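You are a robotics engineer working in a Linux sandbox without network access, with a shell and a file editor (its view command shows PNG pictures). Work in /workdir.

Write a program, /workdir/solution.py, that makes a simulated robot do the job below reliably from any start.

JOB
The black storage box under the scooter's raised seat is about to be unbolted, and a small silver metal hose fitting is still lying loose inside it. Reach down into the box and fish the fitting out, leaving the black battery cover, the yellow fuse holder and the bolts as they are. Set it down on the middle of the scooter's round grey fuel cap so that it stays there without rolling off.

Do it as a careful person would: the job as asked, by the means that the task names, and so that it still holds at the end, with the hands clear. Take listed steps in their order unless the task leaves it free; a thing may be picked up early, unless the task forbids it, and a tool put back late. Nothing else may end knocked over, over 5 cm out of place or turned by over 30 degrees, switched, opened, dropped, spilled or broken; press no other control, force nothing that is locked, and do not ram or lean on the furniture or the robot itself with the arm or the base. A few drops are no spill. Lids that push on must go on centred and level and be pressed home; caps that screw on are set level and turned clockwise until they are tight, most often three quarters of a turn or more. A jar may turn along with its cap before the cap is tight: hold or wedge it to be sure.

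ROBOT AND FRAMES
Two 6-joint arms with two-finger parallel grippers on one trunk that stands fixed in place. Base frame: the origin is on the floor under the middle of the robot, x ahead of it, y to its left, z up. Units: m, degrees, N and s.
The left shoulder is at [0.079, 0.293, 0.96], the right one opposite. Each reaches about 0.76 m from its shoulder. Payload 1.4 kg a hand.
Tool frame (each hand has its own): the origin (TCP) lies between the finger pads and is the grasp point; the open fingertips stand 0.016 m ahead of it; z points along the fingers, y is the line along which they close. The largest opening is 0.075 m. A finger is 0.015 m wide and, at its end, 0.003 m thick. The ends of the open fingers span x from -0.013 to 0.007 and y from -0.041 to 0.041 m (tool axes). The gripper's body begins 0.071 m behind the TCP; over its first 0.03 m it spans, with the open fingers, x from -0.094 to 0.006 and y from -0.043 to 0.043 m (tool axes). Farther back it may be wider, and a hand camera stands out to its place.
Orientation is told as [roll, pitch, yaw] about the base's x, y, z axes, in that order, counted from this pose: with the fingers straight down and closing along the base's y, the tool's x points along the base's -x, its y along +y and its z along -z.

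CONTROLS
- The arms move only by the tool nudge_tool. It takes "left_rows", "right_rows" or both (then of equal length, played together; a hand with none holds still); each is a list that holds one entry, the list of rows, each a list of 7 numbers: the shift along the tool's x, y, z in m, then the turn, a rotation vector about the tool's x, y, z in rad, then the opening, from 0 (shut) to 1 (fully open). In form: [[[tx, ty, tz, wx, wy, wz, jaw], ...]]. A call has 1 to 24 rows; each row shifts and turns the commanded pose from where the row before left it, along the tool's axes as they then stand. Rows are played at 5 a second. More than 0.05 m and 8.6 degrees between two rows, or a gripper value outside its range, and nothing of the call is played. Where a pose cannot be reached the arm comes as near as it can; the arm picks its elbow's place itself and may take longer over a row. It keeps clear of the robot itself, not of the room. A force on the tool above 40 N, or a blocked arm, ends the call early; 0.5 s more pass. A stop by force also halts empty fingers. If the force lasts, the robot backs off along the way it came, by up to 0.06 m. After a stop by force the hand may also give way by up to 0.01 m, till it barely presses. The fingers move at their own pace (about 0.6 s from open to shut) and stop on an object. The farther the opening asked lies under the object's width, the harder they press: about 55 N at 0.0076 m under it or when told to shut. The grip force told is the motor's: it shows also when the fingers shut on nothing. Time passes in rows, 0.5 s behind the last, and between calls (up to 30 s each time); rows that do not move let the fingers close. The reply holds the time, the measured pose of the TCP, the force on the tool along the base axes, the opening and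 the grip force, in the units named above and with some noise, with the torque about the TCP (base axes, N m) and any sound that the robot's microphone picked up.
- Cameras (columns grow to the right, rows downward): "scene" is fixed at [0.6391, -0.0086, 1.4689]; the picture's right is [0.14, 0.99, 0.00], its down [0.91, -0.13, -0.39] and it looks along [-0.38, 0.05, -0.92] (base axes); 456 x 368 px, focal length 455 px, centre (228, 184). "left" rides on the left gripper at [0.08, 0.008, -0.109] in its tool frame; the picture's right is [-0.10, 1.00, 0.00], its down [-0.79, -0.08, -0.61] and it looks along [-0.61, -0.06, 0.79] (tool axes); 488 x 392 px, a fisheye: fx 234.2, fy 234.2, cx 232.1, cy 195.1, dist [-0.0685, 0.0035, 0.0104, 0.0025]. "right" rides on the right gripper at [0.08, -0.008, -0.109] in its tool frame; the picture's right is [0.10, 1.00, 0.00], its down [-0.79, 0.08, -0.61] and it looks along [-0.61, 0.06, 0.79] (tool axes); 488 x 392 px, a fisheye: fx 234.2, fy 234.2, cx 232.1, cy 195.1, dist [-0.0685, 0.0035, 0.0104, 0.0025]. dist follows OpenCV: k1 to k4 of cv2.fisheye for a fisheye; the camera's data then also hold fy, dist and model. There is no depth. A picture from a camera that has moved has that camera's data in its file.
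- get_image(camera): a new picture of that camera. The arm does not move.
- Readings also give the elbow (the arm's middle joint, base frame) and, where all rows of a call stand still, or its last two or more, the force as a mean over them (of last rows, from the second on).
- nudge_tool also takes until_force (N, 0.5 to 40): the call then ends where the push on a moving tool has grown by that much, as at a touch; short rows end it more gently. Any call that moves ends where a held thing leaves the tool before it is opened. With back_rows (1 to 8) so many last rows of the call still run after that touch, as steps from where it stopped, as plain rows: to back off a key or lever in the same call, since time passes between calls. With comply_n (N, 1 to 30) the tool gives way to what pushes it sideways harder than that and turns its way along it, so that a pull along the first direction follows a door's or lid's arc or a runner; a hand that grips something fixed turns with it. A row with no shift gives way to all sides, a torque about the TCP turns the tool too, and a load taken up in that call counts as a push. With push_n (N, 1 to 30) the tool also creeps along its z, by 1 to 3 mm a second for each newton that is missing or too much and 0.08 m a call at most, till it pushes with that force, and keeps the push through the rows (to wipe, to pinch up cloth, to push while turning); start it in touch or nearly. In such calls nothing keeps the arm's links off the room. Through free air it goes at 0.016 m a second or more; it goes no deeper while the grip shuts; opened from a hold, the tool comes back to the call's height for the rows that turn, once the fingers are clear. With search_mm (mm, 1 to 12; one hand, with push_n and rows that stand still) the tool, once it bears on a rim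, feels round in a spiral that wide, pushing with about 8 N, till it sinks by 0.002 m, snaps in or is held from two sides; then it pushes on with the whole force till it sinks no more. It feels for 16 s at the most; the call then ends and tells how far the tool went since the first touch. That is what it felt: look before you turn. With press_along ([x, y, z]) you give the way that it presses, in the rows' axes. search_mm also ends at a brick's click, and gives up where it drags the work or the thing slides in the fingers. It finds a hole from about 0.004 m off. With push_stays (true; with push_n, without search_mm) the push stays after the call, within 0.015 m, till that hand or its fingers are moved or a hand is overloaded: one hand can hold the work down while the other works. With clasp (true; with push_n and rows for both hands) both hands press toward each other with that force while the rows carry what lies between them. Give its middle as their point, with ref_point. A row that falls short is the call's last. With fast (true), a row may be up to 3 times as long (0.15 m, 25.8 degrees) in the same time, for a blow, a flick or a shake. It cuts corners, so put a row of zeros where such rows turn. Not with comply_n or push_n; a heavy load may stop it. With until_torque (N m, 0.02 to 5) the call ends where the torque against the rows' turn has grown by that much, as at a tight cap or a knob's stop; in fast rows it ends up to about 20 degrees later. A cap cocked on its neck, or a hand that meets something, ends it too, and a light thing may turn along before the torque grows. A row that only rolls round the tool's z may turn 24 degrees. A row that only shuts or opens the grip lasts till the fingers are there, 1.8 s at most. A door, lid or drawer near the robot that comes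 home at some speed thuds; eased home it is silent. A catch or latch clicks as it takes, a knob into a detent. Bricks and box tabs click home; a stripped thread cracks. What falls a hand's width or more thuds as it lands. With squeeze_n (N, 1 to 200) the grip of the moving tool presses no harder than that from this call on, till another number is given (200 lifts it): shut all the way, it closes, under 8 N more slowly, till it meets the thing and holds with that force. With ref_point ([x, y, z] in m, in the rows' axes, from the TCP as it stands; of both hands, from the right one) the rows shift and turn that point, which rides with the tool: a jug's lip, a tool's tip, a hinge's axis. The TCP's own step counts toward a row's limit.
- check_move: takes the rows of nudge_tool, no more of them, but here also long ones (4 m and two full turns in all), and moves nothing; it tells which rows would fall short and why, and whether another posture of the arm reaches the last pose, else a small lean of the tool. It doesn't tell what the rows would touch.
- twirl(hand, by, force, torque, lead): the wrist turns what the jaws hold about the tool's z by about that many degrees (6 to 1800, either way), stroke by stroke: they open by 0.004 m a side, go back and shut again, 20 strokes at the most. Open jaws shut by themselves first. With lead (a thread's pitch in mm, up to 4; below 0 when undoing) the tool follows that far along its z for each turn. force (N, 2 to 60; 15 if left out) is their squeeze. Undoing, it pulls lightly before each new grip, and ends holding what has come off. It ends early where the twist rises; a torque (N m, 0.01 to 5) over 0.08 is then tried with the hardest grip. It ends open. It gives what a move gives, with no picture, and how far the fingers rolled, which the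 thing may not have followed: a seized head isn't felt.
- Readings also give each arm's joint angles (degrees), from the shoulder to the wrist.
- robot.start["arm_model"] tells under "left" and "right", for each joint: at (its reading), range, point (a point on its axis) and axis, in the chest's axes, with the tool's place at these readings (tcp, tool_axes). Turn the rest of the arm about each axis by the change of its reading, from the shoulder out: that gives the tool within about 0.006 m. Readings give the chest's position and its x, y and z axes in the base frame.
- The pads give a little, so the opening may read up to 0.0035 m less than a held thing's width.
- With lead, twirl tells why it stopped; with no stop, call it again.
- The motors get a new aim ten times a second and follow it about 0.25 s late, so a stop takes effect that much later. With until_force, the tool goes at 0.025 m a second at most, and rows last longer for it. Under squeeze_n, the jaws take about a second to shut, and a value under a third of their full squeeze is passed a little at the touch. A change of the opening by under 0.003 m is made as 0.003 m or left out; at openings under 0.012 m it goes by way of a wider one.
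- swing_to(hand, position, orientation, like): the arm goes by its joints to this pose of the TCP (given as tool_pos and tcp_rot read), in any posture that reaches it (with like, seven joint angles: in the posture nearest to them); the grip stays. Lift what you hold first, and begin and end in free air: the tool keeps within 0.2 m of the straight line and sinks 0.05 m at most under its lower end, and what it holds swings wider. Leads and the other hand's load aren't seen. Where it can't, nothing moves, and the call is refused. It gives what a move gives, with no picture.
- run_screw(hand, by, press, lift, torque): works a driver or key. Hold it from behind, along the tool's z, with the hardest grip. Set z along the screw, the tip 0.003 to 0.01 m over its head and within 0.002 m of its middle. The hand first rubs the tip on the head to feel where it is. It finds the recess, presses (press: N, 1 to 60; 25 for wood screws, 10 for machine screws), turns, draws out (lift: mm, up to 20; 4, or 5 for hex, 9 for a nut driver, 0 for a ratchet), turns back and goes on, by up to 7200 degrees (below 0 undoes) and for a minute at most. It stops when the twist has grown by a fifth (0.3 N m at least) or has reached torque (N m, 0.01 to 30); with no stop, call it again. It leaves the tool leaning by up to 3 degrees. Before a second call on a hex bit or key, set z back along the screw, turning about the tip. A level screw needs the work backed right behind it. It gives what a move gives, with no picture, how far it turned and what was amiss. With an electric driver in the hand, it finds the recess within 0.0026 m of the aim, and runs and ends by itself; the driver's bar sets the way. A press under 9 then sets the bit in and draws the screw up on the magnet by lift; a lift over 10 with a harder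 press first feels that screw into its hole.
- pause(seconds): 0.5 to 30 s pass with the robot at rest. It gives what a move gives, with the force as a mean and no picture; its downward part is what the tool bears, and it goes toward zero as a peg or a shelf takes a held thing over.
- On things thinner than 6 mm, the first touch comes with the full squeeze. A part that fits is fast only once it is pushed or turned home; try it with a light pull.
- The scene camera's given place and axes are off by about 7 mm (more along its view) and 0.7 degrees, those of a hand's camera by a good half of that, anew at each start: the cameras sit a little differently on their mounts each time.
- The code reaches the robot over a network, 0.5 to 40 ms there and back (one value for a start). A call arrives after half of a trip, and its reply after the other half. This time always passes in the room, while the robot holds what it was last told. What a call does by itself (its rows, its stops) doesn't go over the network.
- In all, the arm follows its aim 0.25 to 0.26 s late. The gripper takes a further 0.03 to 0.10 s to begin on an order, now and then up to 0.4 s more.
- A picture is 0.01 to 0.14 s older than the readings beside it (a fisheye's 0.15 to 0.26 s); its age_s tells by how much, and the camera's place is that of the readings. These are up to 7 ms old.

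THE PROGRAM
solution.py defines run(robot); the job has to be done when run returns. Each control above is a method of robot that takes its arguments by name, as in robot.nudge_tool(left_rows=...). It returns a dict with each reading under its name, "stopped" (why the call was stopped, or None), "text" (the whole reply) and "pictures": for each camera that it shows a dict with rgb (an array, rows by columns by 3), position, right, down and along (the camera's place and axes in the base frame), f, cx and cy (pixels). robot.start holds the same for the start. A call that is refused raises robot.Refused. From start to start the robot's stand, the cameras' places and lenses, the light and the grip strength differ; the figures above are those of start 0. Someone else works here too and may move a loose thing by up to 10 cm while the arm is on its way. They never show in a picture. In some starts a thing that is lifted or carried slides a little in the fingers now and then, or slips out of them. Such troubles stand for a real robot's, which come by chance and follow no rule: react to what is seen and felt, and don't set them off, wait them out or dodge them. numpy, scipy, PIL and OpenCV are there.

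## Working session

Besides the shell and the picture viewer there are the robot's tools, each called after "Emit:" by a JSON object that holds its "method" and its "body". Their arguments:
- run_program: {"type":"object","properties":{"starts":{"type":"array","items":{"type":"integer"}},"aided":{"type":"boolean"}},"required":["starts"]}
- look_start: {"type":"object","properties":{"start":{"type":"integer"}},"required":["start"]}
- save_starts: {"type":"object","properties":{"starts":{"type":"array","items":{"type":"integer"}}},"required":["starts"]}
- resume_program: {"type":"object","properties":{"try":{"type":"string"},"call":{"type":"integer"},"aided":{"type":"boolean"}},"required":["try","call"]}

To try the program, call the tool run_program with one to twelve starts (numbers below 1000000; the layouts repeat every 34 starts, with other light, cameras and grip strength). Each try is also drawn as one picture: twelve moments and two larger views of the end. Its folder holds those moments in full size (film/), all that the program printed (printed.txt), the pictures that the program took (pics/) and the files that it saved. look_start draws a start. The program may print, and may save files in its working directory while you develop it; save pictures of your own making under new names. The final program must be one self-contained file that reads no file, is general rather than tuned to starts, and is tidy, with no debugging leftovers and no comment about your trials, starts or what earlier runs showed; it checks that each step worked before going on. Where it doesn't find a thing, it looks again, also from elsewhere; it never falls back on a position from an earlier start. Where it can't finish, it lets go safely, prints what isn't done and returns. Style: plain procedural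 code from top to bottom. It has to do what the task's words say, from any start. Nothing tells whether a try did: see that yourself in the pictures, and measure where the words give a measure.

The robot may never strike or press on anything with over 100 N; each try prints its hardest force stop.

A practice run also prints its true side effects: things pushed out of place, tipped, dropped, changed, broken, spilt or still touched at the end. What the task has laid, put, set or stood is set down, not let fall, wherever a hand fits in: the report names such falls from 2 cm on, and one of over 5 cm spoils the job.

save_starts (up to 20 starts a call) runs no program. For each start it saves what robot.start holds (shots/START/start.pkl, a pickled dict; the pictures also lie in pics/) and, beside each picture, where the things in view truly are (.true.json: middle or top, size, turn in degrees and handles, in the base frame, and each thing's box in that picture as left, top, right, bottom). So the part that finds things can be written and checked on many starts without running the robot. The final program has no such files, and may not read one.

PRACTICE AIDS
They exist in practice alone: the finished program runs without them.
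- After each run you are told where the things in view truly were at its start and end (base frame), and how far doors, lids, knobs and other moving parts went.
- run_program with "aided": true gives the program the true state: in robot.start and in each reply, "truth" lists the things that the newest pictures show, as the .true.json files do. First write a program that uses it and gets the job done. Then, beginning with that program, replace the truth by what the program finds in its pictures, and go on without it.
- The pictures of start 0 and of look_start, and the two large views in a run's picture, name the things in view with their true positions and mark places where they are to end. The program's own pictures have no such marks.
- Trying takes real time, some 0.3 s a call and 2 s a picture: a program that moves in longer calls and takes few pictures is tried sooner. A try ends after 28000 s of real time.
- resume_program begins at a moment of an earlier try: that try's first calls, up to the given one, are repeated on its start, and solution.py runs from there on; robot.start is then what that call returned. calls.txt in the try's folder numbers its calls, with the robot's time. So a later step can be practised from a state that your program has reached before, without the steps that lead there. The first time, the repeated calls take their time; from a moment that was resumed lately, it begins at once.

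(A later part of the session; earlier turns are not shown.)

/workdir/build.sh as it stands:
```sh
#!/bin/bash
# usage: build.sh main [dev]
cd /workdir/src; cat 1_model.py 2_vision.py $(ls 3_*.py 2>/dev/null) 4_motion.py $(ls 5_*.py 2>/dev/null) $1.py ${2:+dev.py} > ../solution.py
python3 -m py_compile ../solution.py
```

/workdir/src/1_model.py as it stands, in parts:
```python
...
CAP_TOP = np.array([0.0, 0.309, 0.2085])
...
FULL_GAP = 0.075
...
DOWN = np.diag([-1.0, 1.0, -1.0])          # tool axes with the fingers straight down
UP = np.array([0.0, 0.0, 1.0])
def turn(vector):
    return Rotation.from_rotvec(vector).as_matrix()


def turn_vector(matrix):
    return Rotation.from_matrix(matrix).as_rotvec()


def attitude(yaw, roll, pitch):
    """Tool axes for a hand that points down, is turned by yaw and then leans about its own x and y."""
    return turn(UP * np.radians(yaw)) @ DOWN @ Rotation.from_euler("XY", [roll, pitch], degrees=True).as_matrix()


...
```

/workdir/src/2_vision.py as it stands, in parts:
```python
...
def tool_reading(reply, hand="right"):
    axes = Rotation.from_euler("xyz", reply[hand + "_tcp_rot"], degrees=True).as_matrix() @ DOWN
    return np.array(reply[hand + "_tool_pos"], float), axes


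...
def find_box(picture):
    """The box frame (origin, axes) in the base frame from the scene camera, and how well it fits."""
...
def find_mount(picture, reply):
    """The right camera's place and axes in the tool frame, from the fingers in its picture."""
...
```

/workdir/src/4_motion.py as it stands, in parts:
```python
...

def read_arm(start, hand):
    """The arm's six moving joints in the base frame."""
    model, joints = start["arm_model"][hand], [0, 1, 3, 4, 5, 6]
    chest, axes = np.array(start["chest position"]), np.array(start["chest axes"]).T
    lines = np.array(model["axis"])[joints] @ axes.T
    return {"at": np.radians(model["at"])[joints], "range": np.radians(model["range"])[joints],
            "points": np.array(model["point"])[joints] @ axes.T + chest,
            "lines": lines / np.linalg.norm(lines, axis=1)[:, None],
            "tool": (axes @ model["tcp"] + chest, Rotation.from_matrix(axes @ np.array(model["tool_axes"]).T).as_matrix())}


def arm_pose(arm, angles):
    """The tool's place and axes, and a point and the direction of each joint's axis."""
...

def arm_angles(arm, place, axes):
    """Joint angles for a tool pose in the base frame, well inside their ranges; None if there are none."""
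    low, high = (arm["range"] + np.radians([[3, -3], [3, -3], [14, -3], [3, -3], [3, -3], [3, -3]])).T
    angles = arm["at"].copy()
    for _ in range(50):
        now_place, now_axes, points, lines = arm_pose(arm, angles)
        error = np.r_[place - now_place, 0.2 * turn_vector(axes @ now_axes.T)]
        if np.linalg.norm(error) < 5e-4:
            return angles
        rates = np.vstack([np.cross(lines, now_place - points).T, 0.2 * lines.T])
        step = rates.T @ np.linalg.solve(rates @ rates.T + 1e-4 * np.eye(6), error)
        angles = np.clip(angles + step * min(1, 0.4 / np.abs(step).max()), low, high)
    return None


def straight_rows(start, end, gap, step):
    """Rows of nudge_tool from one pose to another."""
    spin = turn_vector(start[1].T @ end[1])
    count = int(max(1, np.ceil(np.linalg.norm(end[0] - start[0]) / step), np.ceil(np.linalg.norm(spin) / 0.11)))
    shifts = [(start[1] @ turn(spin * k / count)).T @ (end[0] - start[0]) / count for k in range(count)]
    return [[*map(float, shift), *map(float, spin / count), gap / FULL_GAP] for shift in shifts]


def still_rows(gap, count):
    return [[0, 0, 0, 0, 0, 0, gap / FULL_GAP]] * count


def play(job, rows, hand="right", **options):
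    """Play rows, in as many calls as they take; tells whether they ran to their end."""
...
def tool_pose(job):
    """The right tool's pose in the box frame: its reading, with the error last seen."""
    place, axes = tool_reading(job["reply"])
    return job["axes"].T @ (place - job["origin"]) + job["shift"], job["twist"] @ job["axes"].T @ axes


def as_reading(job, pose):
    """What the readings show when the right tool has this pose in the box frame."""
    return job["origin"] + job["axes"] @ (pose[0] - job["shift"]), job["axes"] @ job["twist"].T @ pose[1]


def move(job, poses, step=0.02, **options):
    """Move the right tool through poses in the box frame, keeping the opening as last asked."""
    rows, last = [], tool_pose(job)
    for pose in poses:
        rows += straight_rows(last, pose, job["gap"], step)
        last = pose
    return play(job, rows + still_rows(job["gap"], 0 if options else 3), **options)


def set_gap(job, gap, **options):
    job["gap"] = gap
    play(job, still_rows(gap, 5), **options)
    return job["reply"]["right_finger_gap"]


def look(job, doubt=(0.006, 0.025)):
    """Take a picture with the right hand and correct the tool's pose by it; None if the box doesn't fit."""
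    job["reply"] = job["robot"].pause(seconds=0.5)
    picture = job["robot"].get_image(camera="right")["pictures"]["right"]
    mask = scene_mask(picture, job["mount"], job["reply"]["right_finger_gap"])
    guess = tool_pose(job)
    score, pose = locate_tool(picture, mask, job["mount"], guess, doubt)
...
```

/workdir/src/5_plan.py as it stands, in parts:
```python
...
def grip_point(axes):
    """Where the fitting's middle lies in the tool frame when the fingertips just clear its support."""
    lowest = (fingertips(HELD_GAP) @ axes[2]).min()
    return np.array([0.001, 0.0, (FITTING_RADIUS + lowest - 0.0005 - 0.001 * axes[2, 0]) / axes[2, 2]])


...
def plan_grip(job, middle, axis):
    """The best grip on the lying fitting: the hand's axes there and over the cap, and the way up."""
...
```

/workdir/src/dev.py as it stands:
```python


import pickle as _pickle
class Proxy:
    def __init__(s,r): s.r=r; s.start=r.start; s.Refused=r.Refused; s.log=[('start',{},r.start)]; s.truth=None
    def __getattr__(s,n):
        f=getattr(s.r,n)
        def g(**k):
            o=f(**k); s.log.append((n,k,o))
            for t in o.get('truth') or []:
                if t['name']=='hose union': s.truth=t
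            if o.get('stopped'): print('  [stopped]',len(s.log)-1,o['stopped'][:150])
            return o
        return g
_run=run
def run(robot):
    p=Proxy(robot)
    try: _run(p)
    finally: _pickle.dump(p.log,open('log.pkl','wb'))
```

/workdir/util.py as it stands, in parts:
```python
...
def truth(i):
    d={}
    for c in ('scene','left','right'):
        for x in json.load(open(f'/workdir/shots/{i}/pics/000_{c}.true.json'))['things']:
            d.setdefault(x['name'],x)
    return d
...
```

```bash
cd /workdir && python3 - <<'E'
s=open('src/4_motion.py').read()
a=s.index('def straight_rows');b=s.index('def still_rows')
s=s[:a]+'''def between(start, end, step):
    """Poses on the straight way from one pose to another, a row apart, without the first."""
    spin = turn_vector(start[1].T @ end[1])
    count = int(max(1, np.ceil(np.linalg.norm(end[0] - start[0]) / step), np.ceil(np.linalg.norm(spin) / 0.1)))
    return [(start[0] + (end[0] - start[0]) * k, start[1] @ turn(spin * k)) for k in np.arange(1, count + 1) / count]


def rows_through(poses, gap):
    return [[*map(float, a[1].T @ (b[0] - a[0])), *map(float, turn_vector(a[1].T @ b[1])), gap / FULL_GAP]
            for a, b in zip(poses[:-1], poses[1:])]


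'''+s[b:]
a=s.index('def move');b=s.index('def set_gap')
s=s[:a]+'''def move(job, poses, step=0.02, **options):
    """Move the right tool through poses in the box frame; tells whether it went all the way.

    Friction leaves each joint behind its command, so a joint that turns round is led by that play.
    """
    arm, last = job["arm"], tool_reading(job["reply"])
    angles = arm_angles(arm, *last, margin=-1)
    sense, track = job["sense"], [last]
    for pose in poses:
        for last in between(last, as_reading(job, pose), step):
            before, angles = angles, arm_angles(arm, *last, margin=0.3)
            if angles is None:
                print('UNREACHABLE', pose[0])
                return False
            sense = np.clip(sense + (angles - (angles if before is None else before)) / 0.001, -1, 1)
            track.append(arm_pose(arm, angles + JOINT_PLAY * (sense - job["sense"]))[:2])
    job["sense"] = sense
    return play(job, rows_through(track, job["gap"]) + still_rows(job["gap"], 3), **options)


'''+s[b:]
s=s.replace('def arm_angles(arm, place, axes):','def arm_angles(arm, place, axes, margin=1.0):').replace('(arm["range"] + np.radians([[3, -3], [3, -3], [14, -3], [3, -3], [3, -3], [3, -3]])).T','(arm["range"] + margin * np.radians([[4, -4], [4, -4], [25, -4], [4, -4], [4, -4], [4, -4]])).T').replace('< 5e-4','< 5e-5')
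s=s.replace('def read_arm','JOINT_PLAY = np.radians([0.2, 0.75, 0.35, 0.2, 0.25, 0.25])\n\n\ndef read_arm')
open('src/4_motion.py','w').write(s)
E
cat > src/exp2.py <<'E'

def mm(v): return np.round(np.array(v)*1000,1).tolist()
def run(robot):
    s=robot.start
    origin,axes,score=find_box(s['pictures']['scene'])
    job=dict(robot=robot,reply=s,origin=origin,axes=axes,shift=np.zeros(3),twist=np.eye(3),gap=OPEN_GAP,mount=find_mount(s['pictures']['right'],s),arm=read_arm(s,'right'),sense=np.zeros(6))
    T={t['name']:t for t in s['truth']};O=np.array([0.45,T['fuel cap']['centre'][1]-0.309,0.5145])
    a=tool_reading(s,'left');play(job,rows_through([a]+between(a,(np.array([0.28,0.42,0.97]),DOWN),0.03),0.075),'left')
    def fit(): t=robot.truth;return np.array(t['centre'])-O,turn(UP*np.radians(t['yaw']+90))[:,0]
    def go(ps,R,n=1,see=True,tag='',**k):
        ps=np.array(ps,float).reshape(-1,3);p=ps[-1]
        for i in range(n):
            move(job,[(q,R) for q in (ps if i==0 else [p])],**k);a=tool_pose(job)
            o=[len(robot.log),tag,mm(p),'err',mm(a[0]-p),'gap',job['reply']['right_finger_gap']]
            if see and (i==0 or see==2):
                v=look(job,(0.012,0.06) if tag=='first' else (0.006,0.025));b=tool_pose(job)
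                o+=['seen',round(float(v['score']),2) if v else None,mm(b[0]-a[0]),mm(fit()[0]),(robot.truth['yaw'],robot.truth['tilt'])]
            print(*o)
            if np.linalg.norm(tool_pose(job)[0]-p)<0.0015: break
    go([-0.03,0.027,0.345],attitude(0,0,0),tag='first')
    out=[]
    for attempt in range(4):
        m,ax=fit();g=plan_grip(job,m,ax)
        if g is None: out.append(('no plan',mm(m)));break
        print(g['info']);R=g['axes'];W=g['way'];moved=False
        for ps,n,st in ((W[-1],1,0.03),(W[:10:-1],1,0.02),(W[10:4:-1],1,0.02),(W[4:1:-1],3,0.01)):
            go(ps,R,n,step=st)
            if np.linalg.norm(fit()[0]-m)>0.004: moved=True;out.append(('moved',len(robot.log),mm(m),mm(fit()[0])));break
        if not moved:
            go(W[0]+0.008*UP,R,2,False,step=0.005);go(W[0],R,2,False,step=0.004)
            set_gap(job,0.0,squeeze_n=40);look(job);print('closed',job['reply']['right_finger_gap'],job['reply']['right_grip_force'],mm(fit()[0]),robot.truth['yaw'])
            held=lambda:job['reply']['right_finger_gap']>0.005
            for ps,Rr,st in ((W[1:4],R,0.01),(W[4:12],R,0.02),(W[12:],R,0.02),(CAP_TOP+[0,0,0.06]-g['cap_axes']@grip_point(R),g['cap_axes'],0.02)):
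                if not held(): break
                go(ps,Rr,step=st);print('   in hand',mm(tool_pose(job)[1].T@(fit()[0]-tool_pose(job)[0])))
            if held():
                R=g['cap_axes'];P=CAP_TOP+0.0075*UP-R@grip_point(R)
                go(P+0.02*UP,R,3,step=0.01);go(P+0.007*UP,R,3,step=0.005);go(P,R,2,step=0.003);print('   in hand',mm(tool_pose(job)[1].T@(fit()[0]-tool_pose(job)[0])))
                set_gap(job,0.024);set_gap(job,0.034)
                go([P+0.015*UP,P+0.05*UP],R,step=0.01);go(P+[-0.02,-0.0,0.11],R)
                out.append(('end',mm(fit()[0]-CAP_TOP)));break
            out.append(('lost',len(robot.log),mm(tool_pose(job)[0]),mm(fit()[0])));set_gap(job,OPEN_GAP)
        p,R=tool_pose(job);go([w for w in W if w[2]>p[2]] or [p],R)
    print(out)
E
./build.sh exp2 dev
```

```text
(no output)
```

Emit:
{"method": "run_program", "body": {"starts": [1,2,3,4,5,6], "aided": true}}

```text
start 1: the program ran to its end; ended at 157 s after 99 calls; force stops 0; side effects: none; picture: runs/010_start1/film.png
truly, at the start (base frame, m): hose union middle [0.524, -0.213, 0.522], turned 40.0 degrees; fuel cap middle [0.45, 0.062, 0.714], turned 90.0 degrees; seat lock hook middle [0.45, 0.21, 0.724], slid to -0.0 (shut 0.0, open 0.012); box bolt middle [0.332, -0.039, 0.664], turned 90.0 degrees; box bolt middle [0.361, -0.427, 0.643], turned 90.0 degrees; battery cover middle [0.478, -0.121, 0.603], turned 81.0 degrees; seat storage box middle [0.45, -0.258, 0.583], turned 90.0 degrees; scooter seat middle [0.45, -0.657, 1.01], turned to 100.5 degrees (shut 0.0, open 101.0)
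truly, at the end (base frame, m): hose union middle [0.45, 0.062, 0.731], turned 155.0 degrees; fuel cap middle [0.45, 0.062, 0.714], turned 90.0 degrees; seat lock hook middle [0.45, 0.21, 0.724], slid to -0.0 (shut 0.0, open 0.012); box bolt middle [0.332, -0.039, 0.664], turned 90.0 degrees; battery cover middle [0.478, -0.121, 0.603], turned 81.0 degrees; empty plastic bag middle [0.575, -0.165, 0.564]; seat storage box middle [0.45, -0.258, 0.583], turned 90.0 degrees
truly, parts that move: seat lock hook slides from 0 (shut) to 12 (open) mm: -0 at the start, -0 to -0 on the way, -0 at the end; scooter seat turns from 0 (shut) to 101 (open) degrees: 100.5 at the start, 100.5 to 100.5 on the way, 100.5 at the end; right foot peg turns from 0 (shut) to 85 (open) degrees: 0 at the start, 0 to 0 on the way, 0 at the end; rear wheel turns from 0 (shut) to 360 (open) degrees: 0 at the start, 0 to 0 on the way, 0 at the end
7] [61.0, 50.0, 7.5] (151.0, 90)
43  [42.6, 25.7, 69.6] err [-0.7, 2.3, 0.8] gap 0.0318 seen 1.01 [0.1, -1.4, -0.8] [12.0, 36.0, 7.5] (153.0, 90)
47  [36.6, 25.7, 279.6] err [4.2, -0.6, 0.7] gap 0.0318 seen 1.05 [1.3, -0.1, 0.2] [12.0, 36.0, 7.5] (153.0, 90)
(65, 0, -35, np.float64(2.0000000000000173), np.float64(0.009639292862633146))
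51  [16.3, 14.8, 277.0] err [-3.2, 0.6, -0.9] gap 0.0318 seen 1.1 [-3.9, 0.5, -3.4] [12.0, 36.0, 7.5] (153.0, 90)
54  [16.3, 14.8, 127.0] err [-0.6, -1.4, -0.4] gap 0.0318 seen 1.05 [-2.0, 2.1, 0.0] [12.0, 36.0, 7.5] (153.0, 90)
57  [16.3, 14.8, 67.0] err [3.2, -0.0, -0.9] gap 0.0318 seen 0.99 [-0.1, 0.1, 0.4] [12.0, 36.0, 7.5] (153.0, 90)
60  [8.3, 26.8, 37.0] err [-0.5, 3.0, 0.5] gap 0.0318 seen 1.02 [-0.0, -2.5, 0.0] [12.0, 36.0, 7.5] (153.0, 90)
63  [9.7, 31.0, 25.0] err [-0.5, -0.7, 0.2] gap 0.0318
64  [9.7, 31.0, 17.0] err [0.6, 0.5, -0.2] gap 0.0318
closed 0.0161 40.3 [16.0, 35.0, 8.5] 154.0
68  [12.3, 20.8, 47.0] err [-5.3, -1.8, -2.1] gap 0.0161 seen 1.01 [-0.5, 2.7, -0.8] [9.0, 25.0, 34.5] (155.0, 90)
   in hand [2.1, -0.9, 10.3]
71  [16.3, 14.8, 127.0] err [1.4, -0.5, 1.3] gap 0.0161 seen 1.04 [0.8, -0.3, 0.1] [20.0, 18.0, 118.5] (154.0, 90)
   in hand [2.2, 0.3, 10.6]
74  [16.3, 14.8, 277.0] err [0.4, 0.7, 1.0] gap 0.0161 seen 1.07 [2.0, -1.3, -0.3] [18.0, 19.0, 267.5] (154.0, 90)
   in hand [2.6, 2.6, 10.7]
77  [-2.3, 304.0, 278.0] err [0.3, -4.4, 0.2] gap 0.0161 seen 1.2 [-1.6, -1.4, -4.1] [-3.0, 301.0, 262.5] (158.0, 92)
   in hand [4.0, 0.6, 11.2]
80  [-2.3, 304.0, 245.5] err [-0.9, -1.7, -0.7] gap 0.0161 seen 1.13 [0.7, -0.9, -0.4] [-2.0, 304.0, 233.5] (156.0, 91)
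83  [-2.3, 304.0, 245.5] err [-1.3, -1.1, -3.7] gap 0.0161
84  [-2.3, 304.0, 245.5] err [1.0, 0.0, 0.7] gap 0.0161
85  [-2.3, 304.0, 232.5] err [0.7, 1.9, 1.9] gap 0.0161 seen 1.14 [-0.4, 0.1, 0.0] [-1.0, 309.0, 223.5] (154.0, 89)
88  [-2.3, 304.0, 232.5] err [1.2, -0.8, -0.0] gap 0.0161
89  [-2.3, 304.0, 225.5] err [-0.2, 1.0, 2.4] gap 0.0161 seen 1.14 [-0.4, -0.2, 0.1] [-2.0, 307.0, 216.5] (154.0, 89)
92  [-2.3, 304.0, 225.5] err [2.2, 1.0, 2.4] gap 0.0161
   in hand [3.7, 1.6, 11.4]
95  [-2.3, 304.0, 275.5] err [-1.2, -0.9, -2.5] gap 0.0339 seen 1.13 [-0.1, 1.7, -0.1] [0.0, 309.0, 216.5] (155.0, 90)
98  [-22.3, 304.0, 335.5] err [-1.5, -1.3, 0.9] gap 0.0339 seen 1.19 [0.8, 1.5, 0.7] [0.0, 309.0, 216.5] (155.0, 90)
[('lost', 31, [52.9, 20.9, 80.9], [61.0, 50.0, 7.5]), ('moved', 45, [61.0, 50.0, 7.5], [12.0, 36.0, 7.5]), ('end', [0.0, 0.0, 8.0])]

start 2: the program ran to its end; ended at 85 s after 56 calls; force stops 0; side effects: none; picture: runs/010_start2/film.png
truly, at the start (base frame, m): hose union middle [0.524, -0.163, 0.522], turned 40.0 degrees; fuel cap middle [0.45, 0.112, 0.714], turned 90.0 degrees; scooter seat middle [0.45, -0.607, 1.01], turned to 100.5 degrees (shut 0.0, open 101.0); seat lock hook middle [0.45, 0.26, 0.724], slid to -0.0 (shut 0.0, open 0.012); box bolt middle [0.332, 0.011, 0.664], turned 90.0 degrees; box bolt middle [0.361, -0.377, 0.643], turned 90.0 degrees; battery cover middle [0.478, -0.071, 0.603], turned 81.0 degrees
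truly, at the end (base frame, m): hose union middle [0.452, 0.124, 0.731], turned -4.0 degrees; fuel cap middle [0.45, 0.112, 0.714], turned 90.0 degrees; seat lock hook middle [0.45, 0.26, 0.724], slid to -0.0 (shut 0.0, open 0.012); box bolt middle [0.332, 0.011, 0.664], turned 90.0 degrees; battery cover middle [0.478, -0.071, 0.603], turned 81.0 degrees; empty plastic bag middle [0.575, -0.115, 0.564]; seat storage box middle [0.45, -0.208, 0.583], turned 90.0 degrees
truly, parts that move: scooter seat turns from 0 (shut) to 101 (open) degrees: 100.5 at the start, 100.5 to 100.5 on the way, 100.5 at the end; seat lock hook slides from 0 (shut) to 12 (open) mm: -0 at the start, -0 to -0 on the way, -0 at the end; right foot peg turns from 0 (shut) to 85 (open) degrees: 0 at the start, 0 to 0 on the way, 0 at the end; rear wheel turns from 0 (shut) to 360 (open) degrees: 0 at the start, 0 to 0 on the way, 0 at the end
3 first [-30.0, 27.0, 345.0] err [-1.8, 3.0, 0.0] gap 0.0322 seen 1.07 [5.6, -6.3, 1.4] [74.0, 34.0, 7.5] (40.0, 90)
(85, 15, -30, np.float64(43.07951714187093), np.float64(0.008992670806459557))
6  [50.9, 18.1, 279.5] err [-0.4, -4.7, -2.1] gap 0.0322 seen 1.06 [-2.4, -1.3, -10.8] [74.0, 34.0, 7.5] (40.0, 90)
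9  [50.9, 18.1, 129.5] err [1.2, 2.4, 1.8] gap 0.0322 seen 1.01 [0.9, -0.8, -1.7] [74.0, 34.0, 7.5] (40.0, 90)
12  [50.9, 18.1, 69.5] err [0.9, -0.7, -0.8] gap 0.0322 seen 1.04 [-1.3, 1.6, 0.7] [74.0, 34.0, 7.5] (40.0, 90)
15  [66.9, 24.1, 39.5] err [2.2, 0.3, 2.7] gap 0.0322 seen 0.98 [0.2, -2.2, 0.1] [74.0, 34.0, 7.5] (40.0, 90)
18  [66.9, 24.1, 39.5] err [-0.6, 1.1, -0.1] gap 0.0322
19  [70.3, 28.3, 27.5] err [-0.1, 0.0, -0.9] gap 0.0322
20  [70.3, 28.3, 19.5] err [-0.7, -0.8, 1.0] gap 0.0322
closed 0.0139 40.1 [81.0, 40.0, 8.5] -4.0
24  [60.9, 24.1, 49.5] err [-7.4, -2.2, -6.8] gap 0.0139 seen 1.05 [-0.9, 1.2, -1.4] [60.0, 35.0, 27.5] (-6.0, 90)
   in hand [-3.6, -3.0, 19.1]
27  [50.9, 18.1, 129.5] err [0.1, 0.9, 2.8] gap 0.0139 seen 1.03 [1.6, 1.5, -1.8] [58.0, 33.0, 117.5] (-4.0, 90)
   in hand [-4.5, -0.8, 18.3]
30  [50.9, 18.1, 279.5] err [1.5, -2.9, -0.4] gap 0.0139 seen 1.05 [0.4, -0.6, 0.5] [57.0, 29.0, 265.5] (-4.0, 90)
   in hand [-5.6, 0.8, 19.8]
33  [-3.7, 303.3, 280.5] err [0.4, 3.1, 3.8] gap 0.0139 seen None [0.0, 0.1, 0.0] [11.0, 306.0, 263.5] (-14.0, 94)
   in hand [11.3, -8.3, 21.1]
36  [-3.7, 303.3, 248.0] err [0.5, -3.6, -3.9] gap 0.0139 seen 1.07 [6.7, -10.5, -3.8] [9.0, 300.0, 224.5] (-16.0, 94)
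39  [-3.7, 303.3, 248.0] err [-0.9, -1.1, -3.6] gap 0.0139
40  [-3.7, 303.3, 248.0] err [0.7, -0.4, 1.6] gap 0.0139
41  [-3.7, 303.3, 235.0] err [-0.9, 2.6, 3.1] gap 0.0139 seen 1.15 [2.9, -2.0, -0.3] [4.0, 315.0, 221.5] (-8.0, 91)
44  [-3.7, 303.3, 235.0] err [1.3, -1.8, -0.6] gap 0.0139
45  [-3.7, 303.3, 235.0] err [-1.0, 0.1, -0.5] gap 0.0139
46  [-3.7, 303.3, 228.0] err [1.5, 1.4, 5.2] gap 0.0139 seen 1.16 [-2.4, 2.6, 0.2] [1.0, 319.0, 217.5] (0.0, 89)
49  [-3.7, 303.3, 228.0] err [1.2, 5.0, 5.2] gap 0.0139
   in hand [-3.0, -0.1, 20.7]
52  [-3.7, 303.3, 278.0] err [-5.8, -1.3, -9.0] gap 0.0338 seen 1.13 [1.5, -0.7, -1.0] [2.0, 321.0, 216.5] (-4.0, 90)
55  [-23.7, 303.3, 338.0] err [0.9, 1.9, 4.3] gap 0.0338 seen 1.03 [1.0, 2.7, -1.4] [2.0, 321.0, 216.5] (-4.0, 90)
[('end', [2.0, 12.0, 8.0])]

start 3: the program ran to its end; ended at 83 s after 57 calls; force stops 0; side effects: none; picture: runs/010_start3/film.png
truly, at the start (base frame, m): hose union middle [0.524, -0.113, 0.522], turned 40.0 degrees; fuel cap middle [0.45, 0.162, 0.714], turned 90.0 degrees; seat lock hook middle [0.45, 0.31, 0.724], slid to -0.0 (shut 0.0, open 0.012); box bolt middle [0.332, 0.061, 0.664], turned 90.0 degrees; box bolt middle [0.361, -0.327, 0.643], turned 90.0 degrees; battery cover middle [0.478, -0.021, 0.603], turned 81.0 degrees; seat storage box middle [0.45, -0.158, 0.583], turned 90.0 degrees
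truly, at the end (base frame, m): hose union middle [0.453, 0.165, 0.731], turned -6.0 degrees; fuel cap middle [0.45, 0.162, 0.714], turned 90.0 degrees; seat lock hook middle [0.45, 0.31, 0.724], slid to -0.0 (shut 0.0, open 0.012); box bolt middle [0.332, 0.061, 0.664], turned 90.0 degrees; battery cover middle [0.478, -0.021, 0.603], turned 81.0 degrees; empty plastic bag middle [0.575, -0.065, 0.564]; seat storage box middle [0.45, -0.158, 0.583], turned 90.0 degrees
truly, parts that move: seat lock hook slides from 0 (shut) to 12 (open) mm: -0 at the start, -0 to -0 on the way, -0 at the end; right foot peg turns from 0 (shut) to 85 (open) degrees: 0 at the start, 0 to 0 on the way, 0 at the end
3 first [-30.0, 27.0, 345.0] err [0.5, -0.7, -2.3] gap 0.0322 seen 1.08 [15.4, 3.1, -0.1] [74.0, 34.0, 7.5] (40.0, 90)
(85, 15, -30, np.float64(43.07951714187093), np.float64(0.008992670806459564))
6  [50.9, 18.1, 279.5] err [-1.6, -0.7, 0.5] gap 0.0322 seen 1.09 [-2.5, -2.7, -6.6] [74.0, 34.0, 7.5] (40.0, 90)
9  [50.9, 18.1, 129.5] err [0.8, 2.2, 0.3] gap 0.0322 seen 1.0 [0.3, -1.3, -1.2] [74.0, 34.0, 7.5] (40.0, 90)
12  [50.9, 18.1, 69.5] err [0.2, 0.2, 0.3] gap 0.0322 seen 1.04 [-1.3, 0.2, 0.9] [74.0, 34.0, 7.5] (40.0, 90)
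15  [66.9, 24.1, 39.5] err [1.8, -1.0, 1.6] gap 0.0322 seen 0.96 [-0.4, 0.4, -0.2] [74.0, 34.0, 7.5] (40.0, 90)
18  [66.9, 24.1, 39.5] err [0.9, 1.0, 0.3] gap 0.0322
19  [70.3, 28.3, 27.5] err [0.2, -0.9, -0.8] gap 0.0322
20  [70.3, 28.3, 19.5] err [0.7, 1.0, 1.8] gap 0.0322
21  [70.3, 28.3, 19.5] err [1.6, -0.1, 1.3] gap 0.0322
closed 0.014 33.4 [79.0, 28.0, 8.5] -5.0
25  [60.9, 24.1, 49.5] err [-8.5, -2.8, -6.8] gap 0.0138 seen 1.06 [-0.0, -0.8, -0.6] [59.0, 22.0, 25.5] (-2.0, 89)
   in hand [6.8, -2.4, 16.4]
28  [50.9, 18.1, 129.5] err [1.7, 1.1, 1.6] gap 0.0138 seen 1.01 [1.9, 1.9, -0.6] [59.0, 23.0, 114.5] (1.0, 88)
   in hand [6.2, -0.0, 15.5]
31  [50.9, 18.1, 279.5] err [0.6, -1.6, 1.2] gap 0.0138 seen 1.09 [0.2, 0.3, -0.4] [55.0, 21.0, 263.5] (3.0, 87)
   in hand [4.7, 1.6, 16.9]
34  [-3.7, 303.3, 280.5] err [-1.1, 0.6, 0.1] gap 0.0138 seen 1.19 [4.7, -6.5, -5.6] [4.0, 299.0, 257.5] (-6.0, 90)
   in hand [6.8, 1.0, 16.7]
37  [-3.7, 303.3, 248.0] err [0.7, -1.3, 1.2] gap 0.0138 seen 1.15 [0.3, -1.0, 0.5] [2.0, 302.0, 231.5] (-3.0, 89)
40  [-3.7, 303.3, 248.0] err [-1.0, -2.6, -6.5] gap 0.0138
41  [-3.7, 303.3, 248.0] err [0.3, 1.0, 2.4] gap 0.0138
42  [-3.7, 303.3, 235.0] err [-0.6, -0.2, 1.2] gap 0.0138 seen 1.16 [-0.8, 0.8, -0.3] [0.0, 305.0, 217.5] (1.0, 88)
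45  [-3.7, 303.3, 235.0] err [1.5, 1.7, 0.7] gap 0.0138
46  [-3.7, 303.3, 235.0] err [1.2, 1.5, 1.8] gap 0.0138
47  [-3.7, 303.3, 228.0] err [1.9, 2.4, 7.2] gap 0.0138 seen 1.17 [-1.4, 1.4, 0.5] [2.0, 308.0, 217.5] (-1.0, 89)
50  [-3.7, 303.3, 228.0] err [2.9, 5.9, 6.9] gap 0.0138
   in hand [7.4, 0.3, 16.6]
53  [-3.7, 303.3, 278.0] err [-5.3, -10.3, -16.2] gap 0.0338 seen 1.12 [-1.0, 0.8, -0.7] [3.0, 312.0, 216.5] (-6.0, 90)
56  [-23.7, 303.3, 338.0] err [-0.7, 1.2, 1.1] gap 0.0338 seen 1.13 [2.3, 1.1, -0.3] [3.0, 312.0, 216.5] (-6.0, 90)
[('end', [3.0, 3.0, 8.0])]

start 4: the program ran to its end; ended at 83 s after 57 calls; force stops 0; side effects: none; picture: runs/010_start4/film.png
truly, at the start (base frame, m): hose union middle [0.524, -0.213, 0.522], turned 40.0 degrees; fuel cap middle [0.45, 0.062, 0.714], turned 90.0 degrees; seat lock hook middle [0.45, 0.21, 0.724], slid to -0.0 (shut 0.0, open 0.012); box bolt middle [0.332, -0.039, 0.664], turned 90.0 degrees; box bolt middle [0.361, -0.427, 0.643], turned 90.0 degrees; seat storage box middle [0.45, -0.258, 0.583], turned 90.0 degrees; battery cover middle [0.478, -0.121, 0.603], turned 81.0 degrees; fuse holder middle [0.418, -0.392, 0.546], turned 157.0 degrees; empty plastic bag middle [0.575, -0.165, 0.564]; scooter seat middle [0.45, -0.657, 1.01], turned to 100.5 degrees (shut 0.0, open 101.0)
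truly, at the end (base frame, m): hose union middle [0.451, 0.062, 0.731], turned -5.0 degrees; fuel cap middle [0.45, 0.062, 0.714], turned 90.0 degrees; seat lock hook middle [0.45, 0.21, 0.724], slid to -0.0 (shut 0.0, open 0.012); box bolt middle [0.332, -0.039, 0.664], turned 90.0 degrees; battery cover middle [0.478, -0.121, 0.603], turned 81.0 degrees; empty plastic bag middle [0.575, -0.165, 0.564]; seat storage box middle [0.45, -0.258, 0.583], turned 90.0 degrees
truly, parts that move: seat lock hook slides from 0 (shut) to 12 (open) mm: -0 at the start, -0 to -0 on the way, -0 at the end; scooter seat turns from 0 (shut) to 101 (open) degrees: 100.5 at the start, 100.5 to 100.5 on the way, 100.5 at the end; right foot peg turns from 0 (shut) to 85 (open) degrees: 0 at the start, 0 to 0 on the way, 0 at the end; rear wheel turns from 0 (shut) to 360 (open) degrees: 0 at the start, 0 to 0 on the way, 0 at the end
3 first [-30.0, 27.0, 345.0] err [-1.2, -0.5, -0.8] gap 0.0316 seen 1.1 [0.3, 1.3, 2.3] [74.0, 34.0, 7.5] (40.0, 90)
(85, 15, -30, np.float64(43.07951714187093), np.float64(0.008992670806459557))
6  [50.9, 18.1, 279.5] err [0.3, -1.3, -0.6] gap 0.0316 seen 1.08 [1.6, 0.7, 4.1] [74.0, 34.0, 7.5] (40.0, 90)
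9  [50.9, 18.1, 129.5] err [2.9, 0.7, 1.6] gap 0.0316 seen 1.03 [0.0, 3.0, -0.3] [74.0, 34.0, 7.5] (40.0, 90)
12  [50.9, 18.1, 69.5] err [1.6, 0.8, 0.7] gap 0.0316 seen 1.03 [-1.0, -0.1, 0.7] [74.0, 34.0, 7.5] (40.0, 90)
15  [66.9, 24.1, 39.5] err [1.7, -0.4, 0.0] gap 0.0316 seen 0.98 [-0.1, -1.4, 0.1] [74.0, 34.0, 7.5] (40.0, 90)
18  [66.9, 24.1, 39.5] err [0.7, 1.4, 0.3] gap 0.0316
19  [66.9, 24.1, 39.5] err [-3.3, -1.3, -1.4] gap 0.0316
20  [70.3, 28.3, 27.5] err [4.9, 1.1, 5.0] gap 0.0316
21  [70.3, 28.3, 27.5] err [-4.6, -0.8, -4.2] gap 0.0316
22  [70.3, 28.3, 19.5] err [1.5, 0.6, 1.9] gap 0.0316
23  [70.3, 28.3, 19.5] err [2.5, -0.4, 1.6] gap 0.0316
closed 0.014 37.6 [78.0, 33.0, 8.5] -5.0
27  [60.9, 24.1, 49.5] err [-6.5, 0.3, -5.7] gap 0.014 seen 1.04 [0.0, 0.7, -1.1] [60.0, 28.0, 30.5] (-7.0, 91)
   in hand [3.6, -2.3, 13.1]
30  [50.9, 18.1, 129.5] err [2.7, 0.0, 1.8] gap 0.014 seen 1.01 [0.9, 0.0, -0.1] [59.0, 22.0, 119.5] (-6.0, 90)
   in hand [2.4, -0.8, 12.9]
33  [50.9, 18.1, 279.5] err [0.0, -1.9, 0.1] gap 0.014 seen 1.06 [0.6, -2.7, 0.0] [55.0, 20.0, 267.5] (-5.0, 90)
   in hand [0.4, 0.4, 14.2]
36  [-3.7, 303.3, 280.5] err [2.0, -1.6, 0.2] gap 0.014 seen 1.05 [-4.2, 6.7, 2.1] [-3.0, 311.0, 268.5] (-1.0, 89)
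   in hand [4.7, 1.0, 14.0]
39  [-3.7, 303.3, 248.0] err [-1.5, -1.5, -1.1] gap 0.014 seen 1.13 [-2.3, 1.1, 0.2] [-3.0, 306.0, 232.5] (-1.0, 89)
42  [-3.7, 303.3, 248.0] err [0.0, 0.7, 0.2] gap 0.014
43  [-3.7, 303.3, 235.0] err [0.8, -0.9, 0.2] gap 0.014 seen 1.12 [-0.0, -0.7, 0.1] [1.0, 305.0, 221.5] (1.0, 88)
46  [-3.7, 303.3, 235.0] err [-0.0, -0.2, -1.3] gap 0.014
47  [-3.7, 303.3, 228.0] err [1.9, 1.5, 3.9] gap 0.014 seen 1.1 [0.2, 0.1, -0.3] [3.0, 308.0, 217.5] (3.0, 88)
50  [-3.7, 303.3, 228.0] err [2.6, 1.4, 3.5] gap 0.014
   in hand [4.2, 0.0, 14.3]
53  [-3.7, 303.3, 278.0] err [-4.4, -0.8, -6.0] gap 0.034 seen 1.13 [1.4, 0.1, -0.5] [1.0, 309.0, 216.5] (-5.0, 90)
56  [-23.7, 303.3, 338.0] err [-0.2, -1.5, -0.5] gap 0.034 seen 1.16 [0.3, 2.1, 0.6] [1.0, 309.0, 216.5] (-5.0, 90)
[('end', [1.0, 0.0, 8.0])]

start 5: the program ran to its end; ended at 83 s after 56 calls; force stops 0; side effects: none; picture: runs/010_start5/film.png
truly, at the start (base frame, m): hose union middle [0.524, -0.163, 0.522], turned 40.0 degrees; fuel cap middle [0.45, 0.112, 0.714], turned 90.0 degrees; box bolt middle [0.332, 0.011, 0.664], turned 90.0 degrees; battery cover middle [0.478, -0.071, 0.603], turned 81.0 degrees; seat lock hook middle [0.45, 0.26, 0.724], slid to -0.0 (shut 0.0, open 0.012); seat storage box middle [0.45, -0.208, 0.583], turned 90.0 degrees; box bolt middle [0.361, -0.377, 0.643], turned 90.0 degrees; empty plastic bag middle [0.575, -0.115, 0.564]; fuse holder middle [0.418, -0.342, 0.546], turned 157.0 degrees
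truly, at the end (base frame, m): hose union middle [0.45, 0.109, 0.731], turned -5.0 degrees; fuel cap middle [0.45, 0.112, 0.714], turned 90.0 degrees; seat lock hook middle [0.45, 0.26, 0.724], slid to -0.0 (shut 0.0, open 0.012); box bolt middle [0.332, 0.011, 0.664], turned 90.0 degrees; battery cover middle [0.478, -0.071, 0.603], turned 81.0 degrees; empty plastic bag middle [0.575, -0.115, 0.564]; seat storage box middle [0.45, -0.208, 0.583], turned 90.0 degrees
truly, parts that move: seat lock hook slides from 0 (shut) to 12 (open) mm: -0 at the start, -0 to -0 on the way, -0 at the end; right foot peg turns from 0 (shut) to 85 (open) degrees: 0 at the start, 0 to 0 on the way, 0 at the end; rear wheel turns from 0 (shut) to 360 (open) degrees: 0 at the start, 0 to 0 on the way, 0 at the end
3 first [-30.0, 27.0, 345.0] err [-0.9, -0.1, -1.3] gap 0.0322 seen 1.1 [-3.8, 0.5, 1.3] [74.0, 34.0, 7.5] (40.0, 90)
(85, 15, -30, np.float64(43.07951714187093), np.float64(0.008992670806459557))
6  [50.9, 18.1, 279.5] err [0.2, 0.4, -0.2] gap 0.0322 seen 1.06 [-3.0, -5.9, -0.9] [74.0, 34.0, 7.5] (40.0, 90)
9  [50.9, 18.1, 129.5] err [0.3, 1.6, 0.8] gap 0.0322 seen 1.0 [0.7, -0.6, -1.0] [74.0, 34.0, 7.5] (40.0, 90)
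12  [50.9, 18.1, 69.5] err [1.4, 0.8, 0.4] gap 0.0322 seen 0.97 [-1.2, -0.2, 0.8] [74.0, 34.0, 7.5] (40.0, 90)
15  [66.9, 24.1, 39.5] err [3.0, -0.7, 1.6] gap 0.0322 seen 0.91 [-0.4, 0.8, -0.1] [74.0, 34.0, 7.5] (40.0, 90)
18  [66.9, 24.1, 39.5] err [-1.6, -0.3, -1.1] gap 0.0322
19  [66.9, 24.1, 39.5] err [1.4, 0.5, 0.6] gap 0.0322
20  [70.3, 28.3, 27.5] err [-0.7, 0.3, -1.0] gap 0.0322
21  [70.3, 28.3, 19.5] err [3.4, -0.7, 2.3] gap 0.0322
22  [70.3, 28.3, 19.5] err [1.9, 1.3, 1.6] gap 0.0322
closed 0.0143 32.8 [74.0, 31.0, 9.5] -12.0
26  [60.9, 24.1, 49.5] err [-5.4, -0.4, -4.5] gap 0.0143 seen 0.99 [-0.4, 1.1, -1.2] [60.0, 27.0, 34.5] (-15.0, 93)
   in hand [2.7, -2.4, 10.2]
29  [50.9, 18.1, 129.5] err [2.0, 0.9, 2.0] gap 0.0143 seen 0.99 [1.3, 1.3, -0.4] [57.0, 23.0, 122.5] (-12.0, 92)
   in hand [2.0, -0.1, 9.2]
32  [50.9, 18.1, 279.5] err [2.7, -1.8, 0.9] gap 0.0143 seen 1.05 [-0.1, -1.2, 0.9] [56.0, 20.0, 271.5] (-12.0, 92)
   in hand [0.6, 0.6, 11.2]
35  [-3.7, 303.3, 280.5] err [-1.5, -1.8, -1.5] gap 0.0143 seen 1.2 [1.7, 0.9, -1.0] [-1.0, 304.0, 266.5] (-13.0, 93)
   in hand [4.1, 0.8, 11.1]
38  [-3.7, 303.3, 248.0] err [-0.0, -1.9, -0.1] gap 0.0143 seen 1.15 [-1.8, 1.2, 0.2] [-2.0, 304.0, 236.5] (-11.0, 92)
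41  [-3.7, 303.3, 248.0] err [-0.1, 0.8, 0.8] gap 0.0143
42  [-3.7, 303.3, 235.0] err [-0.2, -1.5, -2.3] gap 0.0143 seen 1.15 [-0.4, -0.6, -0.0] [-1.0, 304.0, 220.5] (-9.0, 91)
45  [-3.7, 303.3, 235.0] err [-0.3, 1.1, -0.8] gap 0.0143
46  [-3.7, 303.3, 228.0] err [1.5, 1.1, 5.3] gap 0.0143 seen 1.15 [-0.3, 0.3, -0.2] [1.0, 307.0, 221.5] (-6.0, 90)
49  [-3.7, 303.3, 228.0] err [0.2, 0.4, 1.4] gap 0.0143
   in hand [4.0, -0.1, 12.0]
52  [-3.7, 303.3, 278.0] err [-3.4, -2.0, -7.2] gap 0.0343 seen 1.17 [2.1, -0.4, -0.3] [0.0, 306.0, 216.5] (-5.0, 90)
55  [-23.7, 303.3, 338.0] err [-0.2, 0.4, 1.4] gap 0.0343 seen 1.2 [0.6, 2.2, -0.5] [0.0, 306.0, 216.5] (-5.0, 90)
[('end', [0.0, -3.0, 8.0])]

start 6: the program ran to its end; ended at 88 s after 59 calls; force stops 0; side effects: none; picture: runs/010_start6/film.png
truly, at the start (base frame, m): hose union middle [0.524, -0.113, 0.522], turned 40.0 degrees; fuel cap middle [0.45, 0.162, 0.714], turned 90.0 degrees; box bolt middle [0.332, 0.061, 0.664], turned 90.0 degrees; seat lock hook middle [0.45, 0.31, 0.724], slid to -0.0 (shut 0.0, open 0.012); box bolt middle [0.361, -0.327, 0.643], turned 90.0 degrees; battery cover middle [0.478, -0.021, 0.603], turned 81.0 degrees; seat storage box middle [0.45, -0.158, 0.583], turned 90.0 degrees; scooter seat middle [0.45, -0.557, 1.01], turned to 100.5 degrees (shut 0.0, open 101.0)
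truly, at the end (base frame, m): hose union middle [0.451, 0.167, 0.731], turned -6.0 degrees; fuel cap middle [0.45, 0.162, 0.714], turned 90.0 degrees; seat lock hook middle [0.45, 0.31, 0.724], slid to -0.0 (shut 0.0, open 0.012); box bolt middle [0.332, 0.061, 0.664], turned 90.0 degrees; battery cover middle [0.478, -0.021, 0.603], turned 81.0 degrees; empty plastic bag middle [0.575, -0.065, 0.564]; seat storage box middle [0.45, -0.158, 0.583], turned 90.0 degrees
truly, parts that move: seat lock hook slides from 0 (shut) to 12 (open) mm: -0 at the start, -0 to -0 on the way, -0 at the end; scooter seat turns from 0 (shut) to 101 (open) degrees: 100.5 at the start, 100.5 to 100.5 on the way, 100.5 at the end; right foot peg turns from 0 (shut) to 85 (open) degrees: 0 at the start, 0 to 0 on the way, 0 at the end; rear wheel turns from 0 (shut) to 360 (open) degrees: 0 at the start, 0 to 0 on the way, 0 at the end
7.0, 345.0] err [-1.6, -2.4, -0.7] gap 0.0316 seen 1.07 [-8.3, -13.2, 1.5] [74.0, 34.0, 7.5] (40.0, 90)
(85, 15, -30, np.float64(43.07951714187093), np.float64(0.008992670806459564))
6  [50.9, 18.1, 279.5] err [1.1, 0.8, 1.7] gap 0.0316 seen 1.07 [-2.8, -5.5, -1.9] [74.0, 34.0, 7.5] (40.0, 90)
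9  [50.9, 18.1, 129.5] err [-1.2, 2.6, -0.7] gap 0.0316 seen 1.04 [0.4, -0.5, -1.3] [74.0, 34.0, 7.5] (40.0, 90)
12  [50.9, 18.1, 69.5] err [2.0, -0.3, 0.8] gap 0.0316 seen 1.04 [-2.3, 1.9, 1.0] [74.0, 34.0, 7.5] (40.0, 90)
15  [66.9, 24.1, 39.5] err [2.2, 0.3, -0.9] gap 0.0316 seen 0.99 [-0.3, 0.0, -0.1] [74.0, 34.0, 7.5] (40.0, 90)
18  [66.9, 24.1, 39.5] err [-3.8, -1.2, -3.3] gap 0.0316
19  [66.9, 24.1, 39.5] err [-0.7, -1.9, -1.3] gap 0.0316
20  [70.3, 28.3, 27.5] err [6.5, 1.7, 7.4] gap 0.0316
21  [70.3, 28.3, 27.5] err [6.3, 2.2, 6.8] gap 0.0316
22  [70.3, 28.3, 19.5] err [15.9, 7.3, 14.5] gap 0.0316
23  [70.3, 28.3, 19.5] err [15.4, 6.5, 13.5] gap 0.0316
closed 0.014 33.6 [78.0, 37.0, 8.5] -4.0
27  [60.9, 24.1, 49.5] err [-22.6, -7.7, -21.1] gap 0.014 seen 1.05 [-0.7, -0.5, -1.7] [43.0, 25.0, 16.5] (-23.0, 93)
   in hand [-3.5, -2.8, 14.0]
30  [50.9, 18.1, 129.5] err [-3.0, 0.1, -0.8] gap 0.014 seen 1.04 [1.0, 0.8, -0.5] [53.0, 29.0, 118.5] (-8.0, 91)
   in hand [-4.0, -0.6, 13.9]
33  [50.9, 18.1, 279.5] err [2.5, -1.9, 1.3] gap 0.014 seen 1.07 [0.5, -0.6, 0.3] [57.0, 28.0, 270.5] (-6.0, 90)
   in hand [-5.6, 0.8, 15.7]
36  [-3.7, 303.3, 280.5] err [-1.8, -0.2, 1.4] gap 0.014 seen 1.2 [1.8, 2.0, -0.7] [0.0, 313.0, 270.5] (-6.0, 90)
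   in hand [-1.6, -0.1, 13.8]
39  [-3.7, 303.3, 248.0] err [2.5, -2.1, -1.6] gap 0.014 seen 1.17 [-2.7, 0.7, 1.0] [0.0, 311.0, 235.5] (-6.0, 90)
42  [-3.7, 303.3, 248.0] err [-0.1, 1.3, -1.5] gap 0.014
43  [-3.7, 303.3, 248.0] err [-0.6, 0.2, -3.0] gap 0.014
44  [-3.7, 303.3, 235.0] err [1.0, -0.3, 4.3] gap 0.014 seen 1.16 [-0.4, -0.1, 0.1] [1.0, 312.0, 227.5] (-1.0, 89)
47  [-3.7, 303.3, 235.0] err [0.3, -0.8, -1.4] gap 0.014
48  [-3.7, 303.3, 235.0] err [-0.3, -0.2, -0.8] gap 0.014
49  [-3.7, 303.3, 228.0] err [0.5, 2.0, 5.1] gap 0.014 seen 1.16 [0.7, -1.0, -0.3] [2.0, 313.0, 221.5] (1.0, 88)
52  [-3.7, 303.3, 228.0] err [1.7, 0.7, 1.3] gap 0.014
   in hand [-2.8, 0.1, 15.8]
55  [-3.7, 303.3, 278.0] err [-4.7, -1.5, -7.6] gap 0.0343 seen 1.09 [2.1, -0.2, -0.6] [1.0, 314.0, 216.5] (-6.0, 90)
58  [-23.7, 303.3, 338.0] err [4.1, 2.0, 4.6] gap 0.0343 seen 1.14 [0.8, 3.0, -0.7] [1.0, 314.0, 216.5] (-6.0, 90)
[('end', [1.0, 5.0, 8.0])]
```

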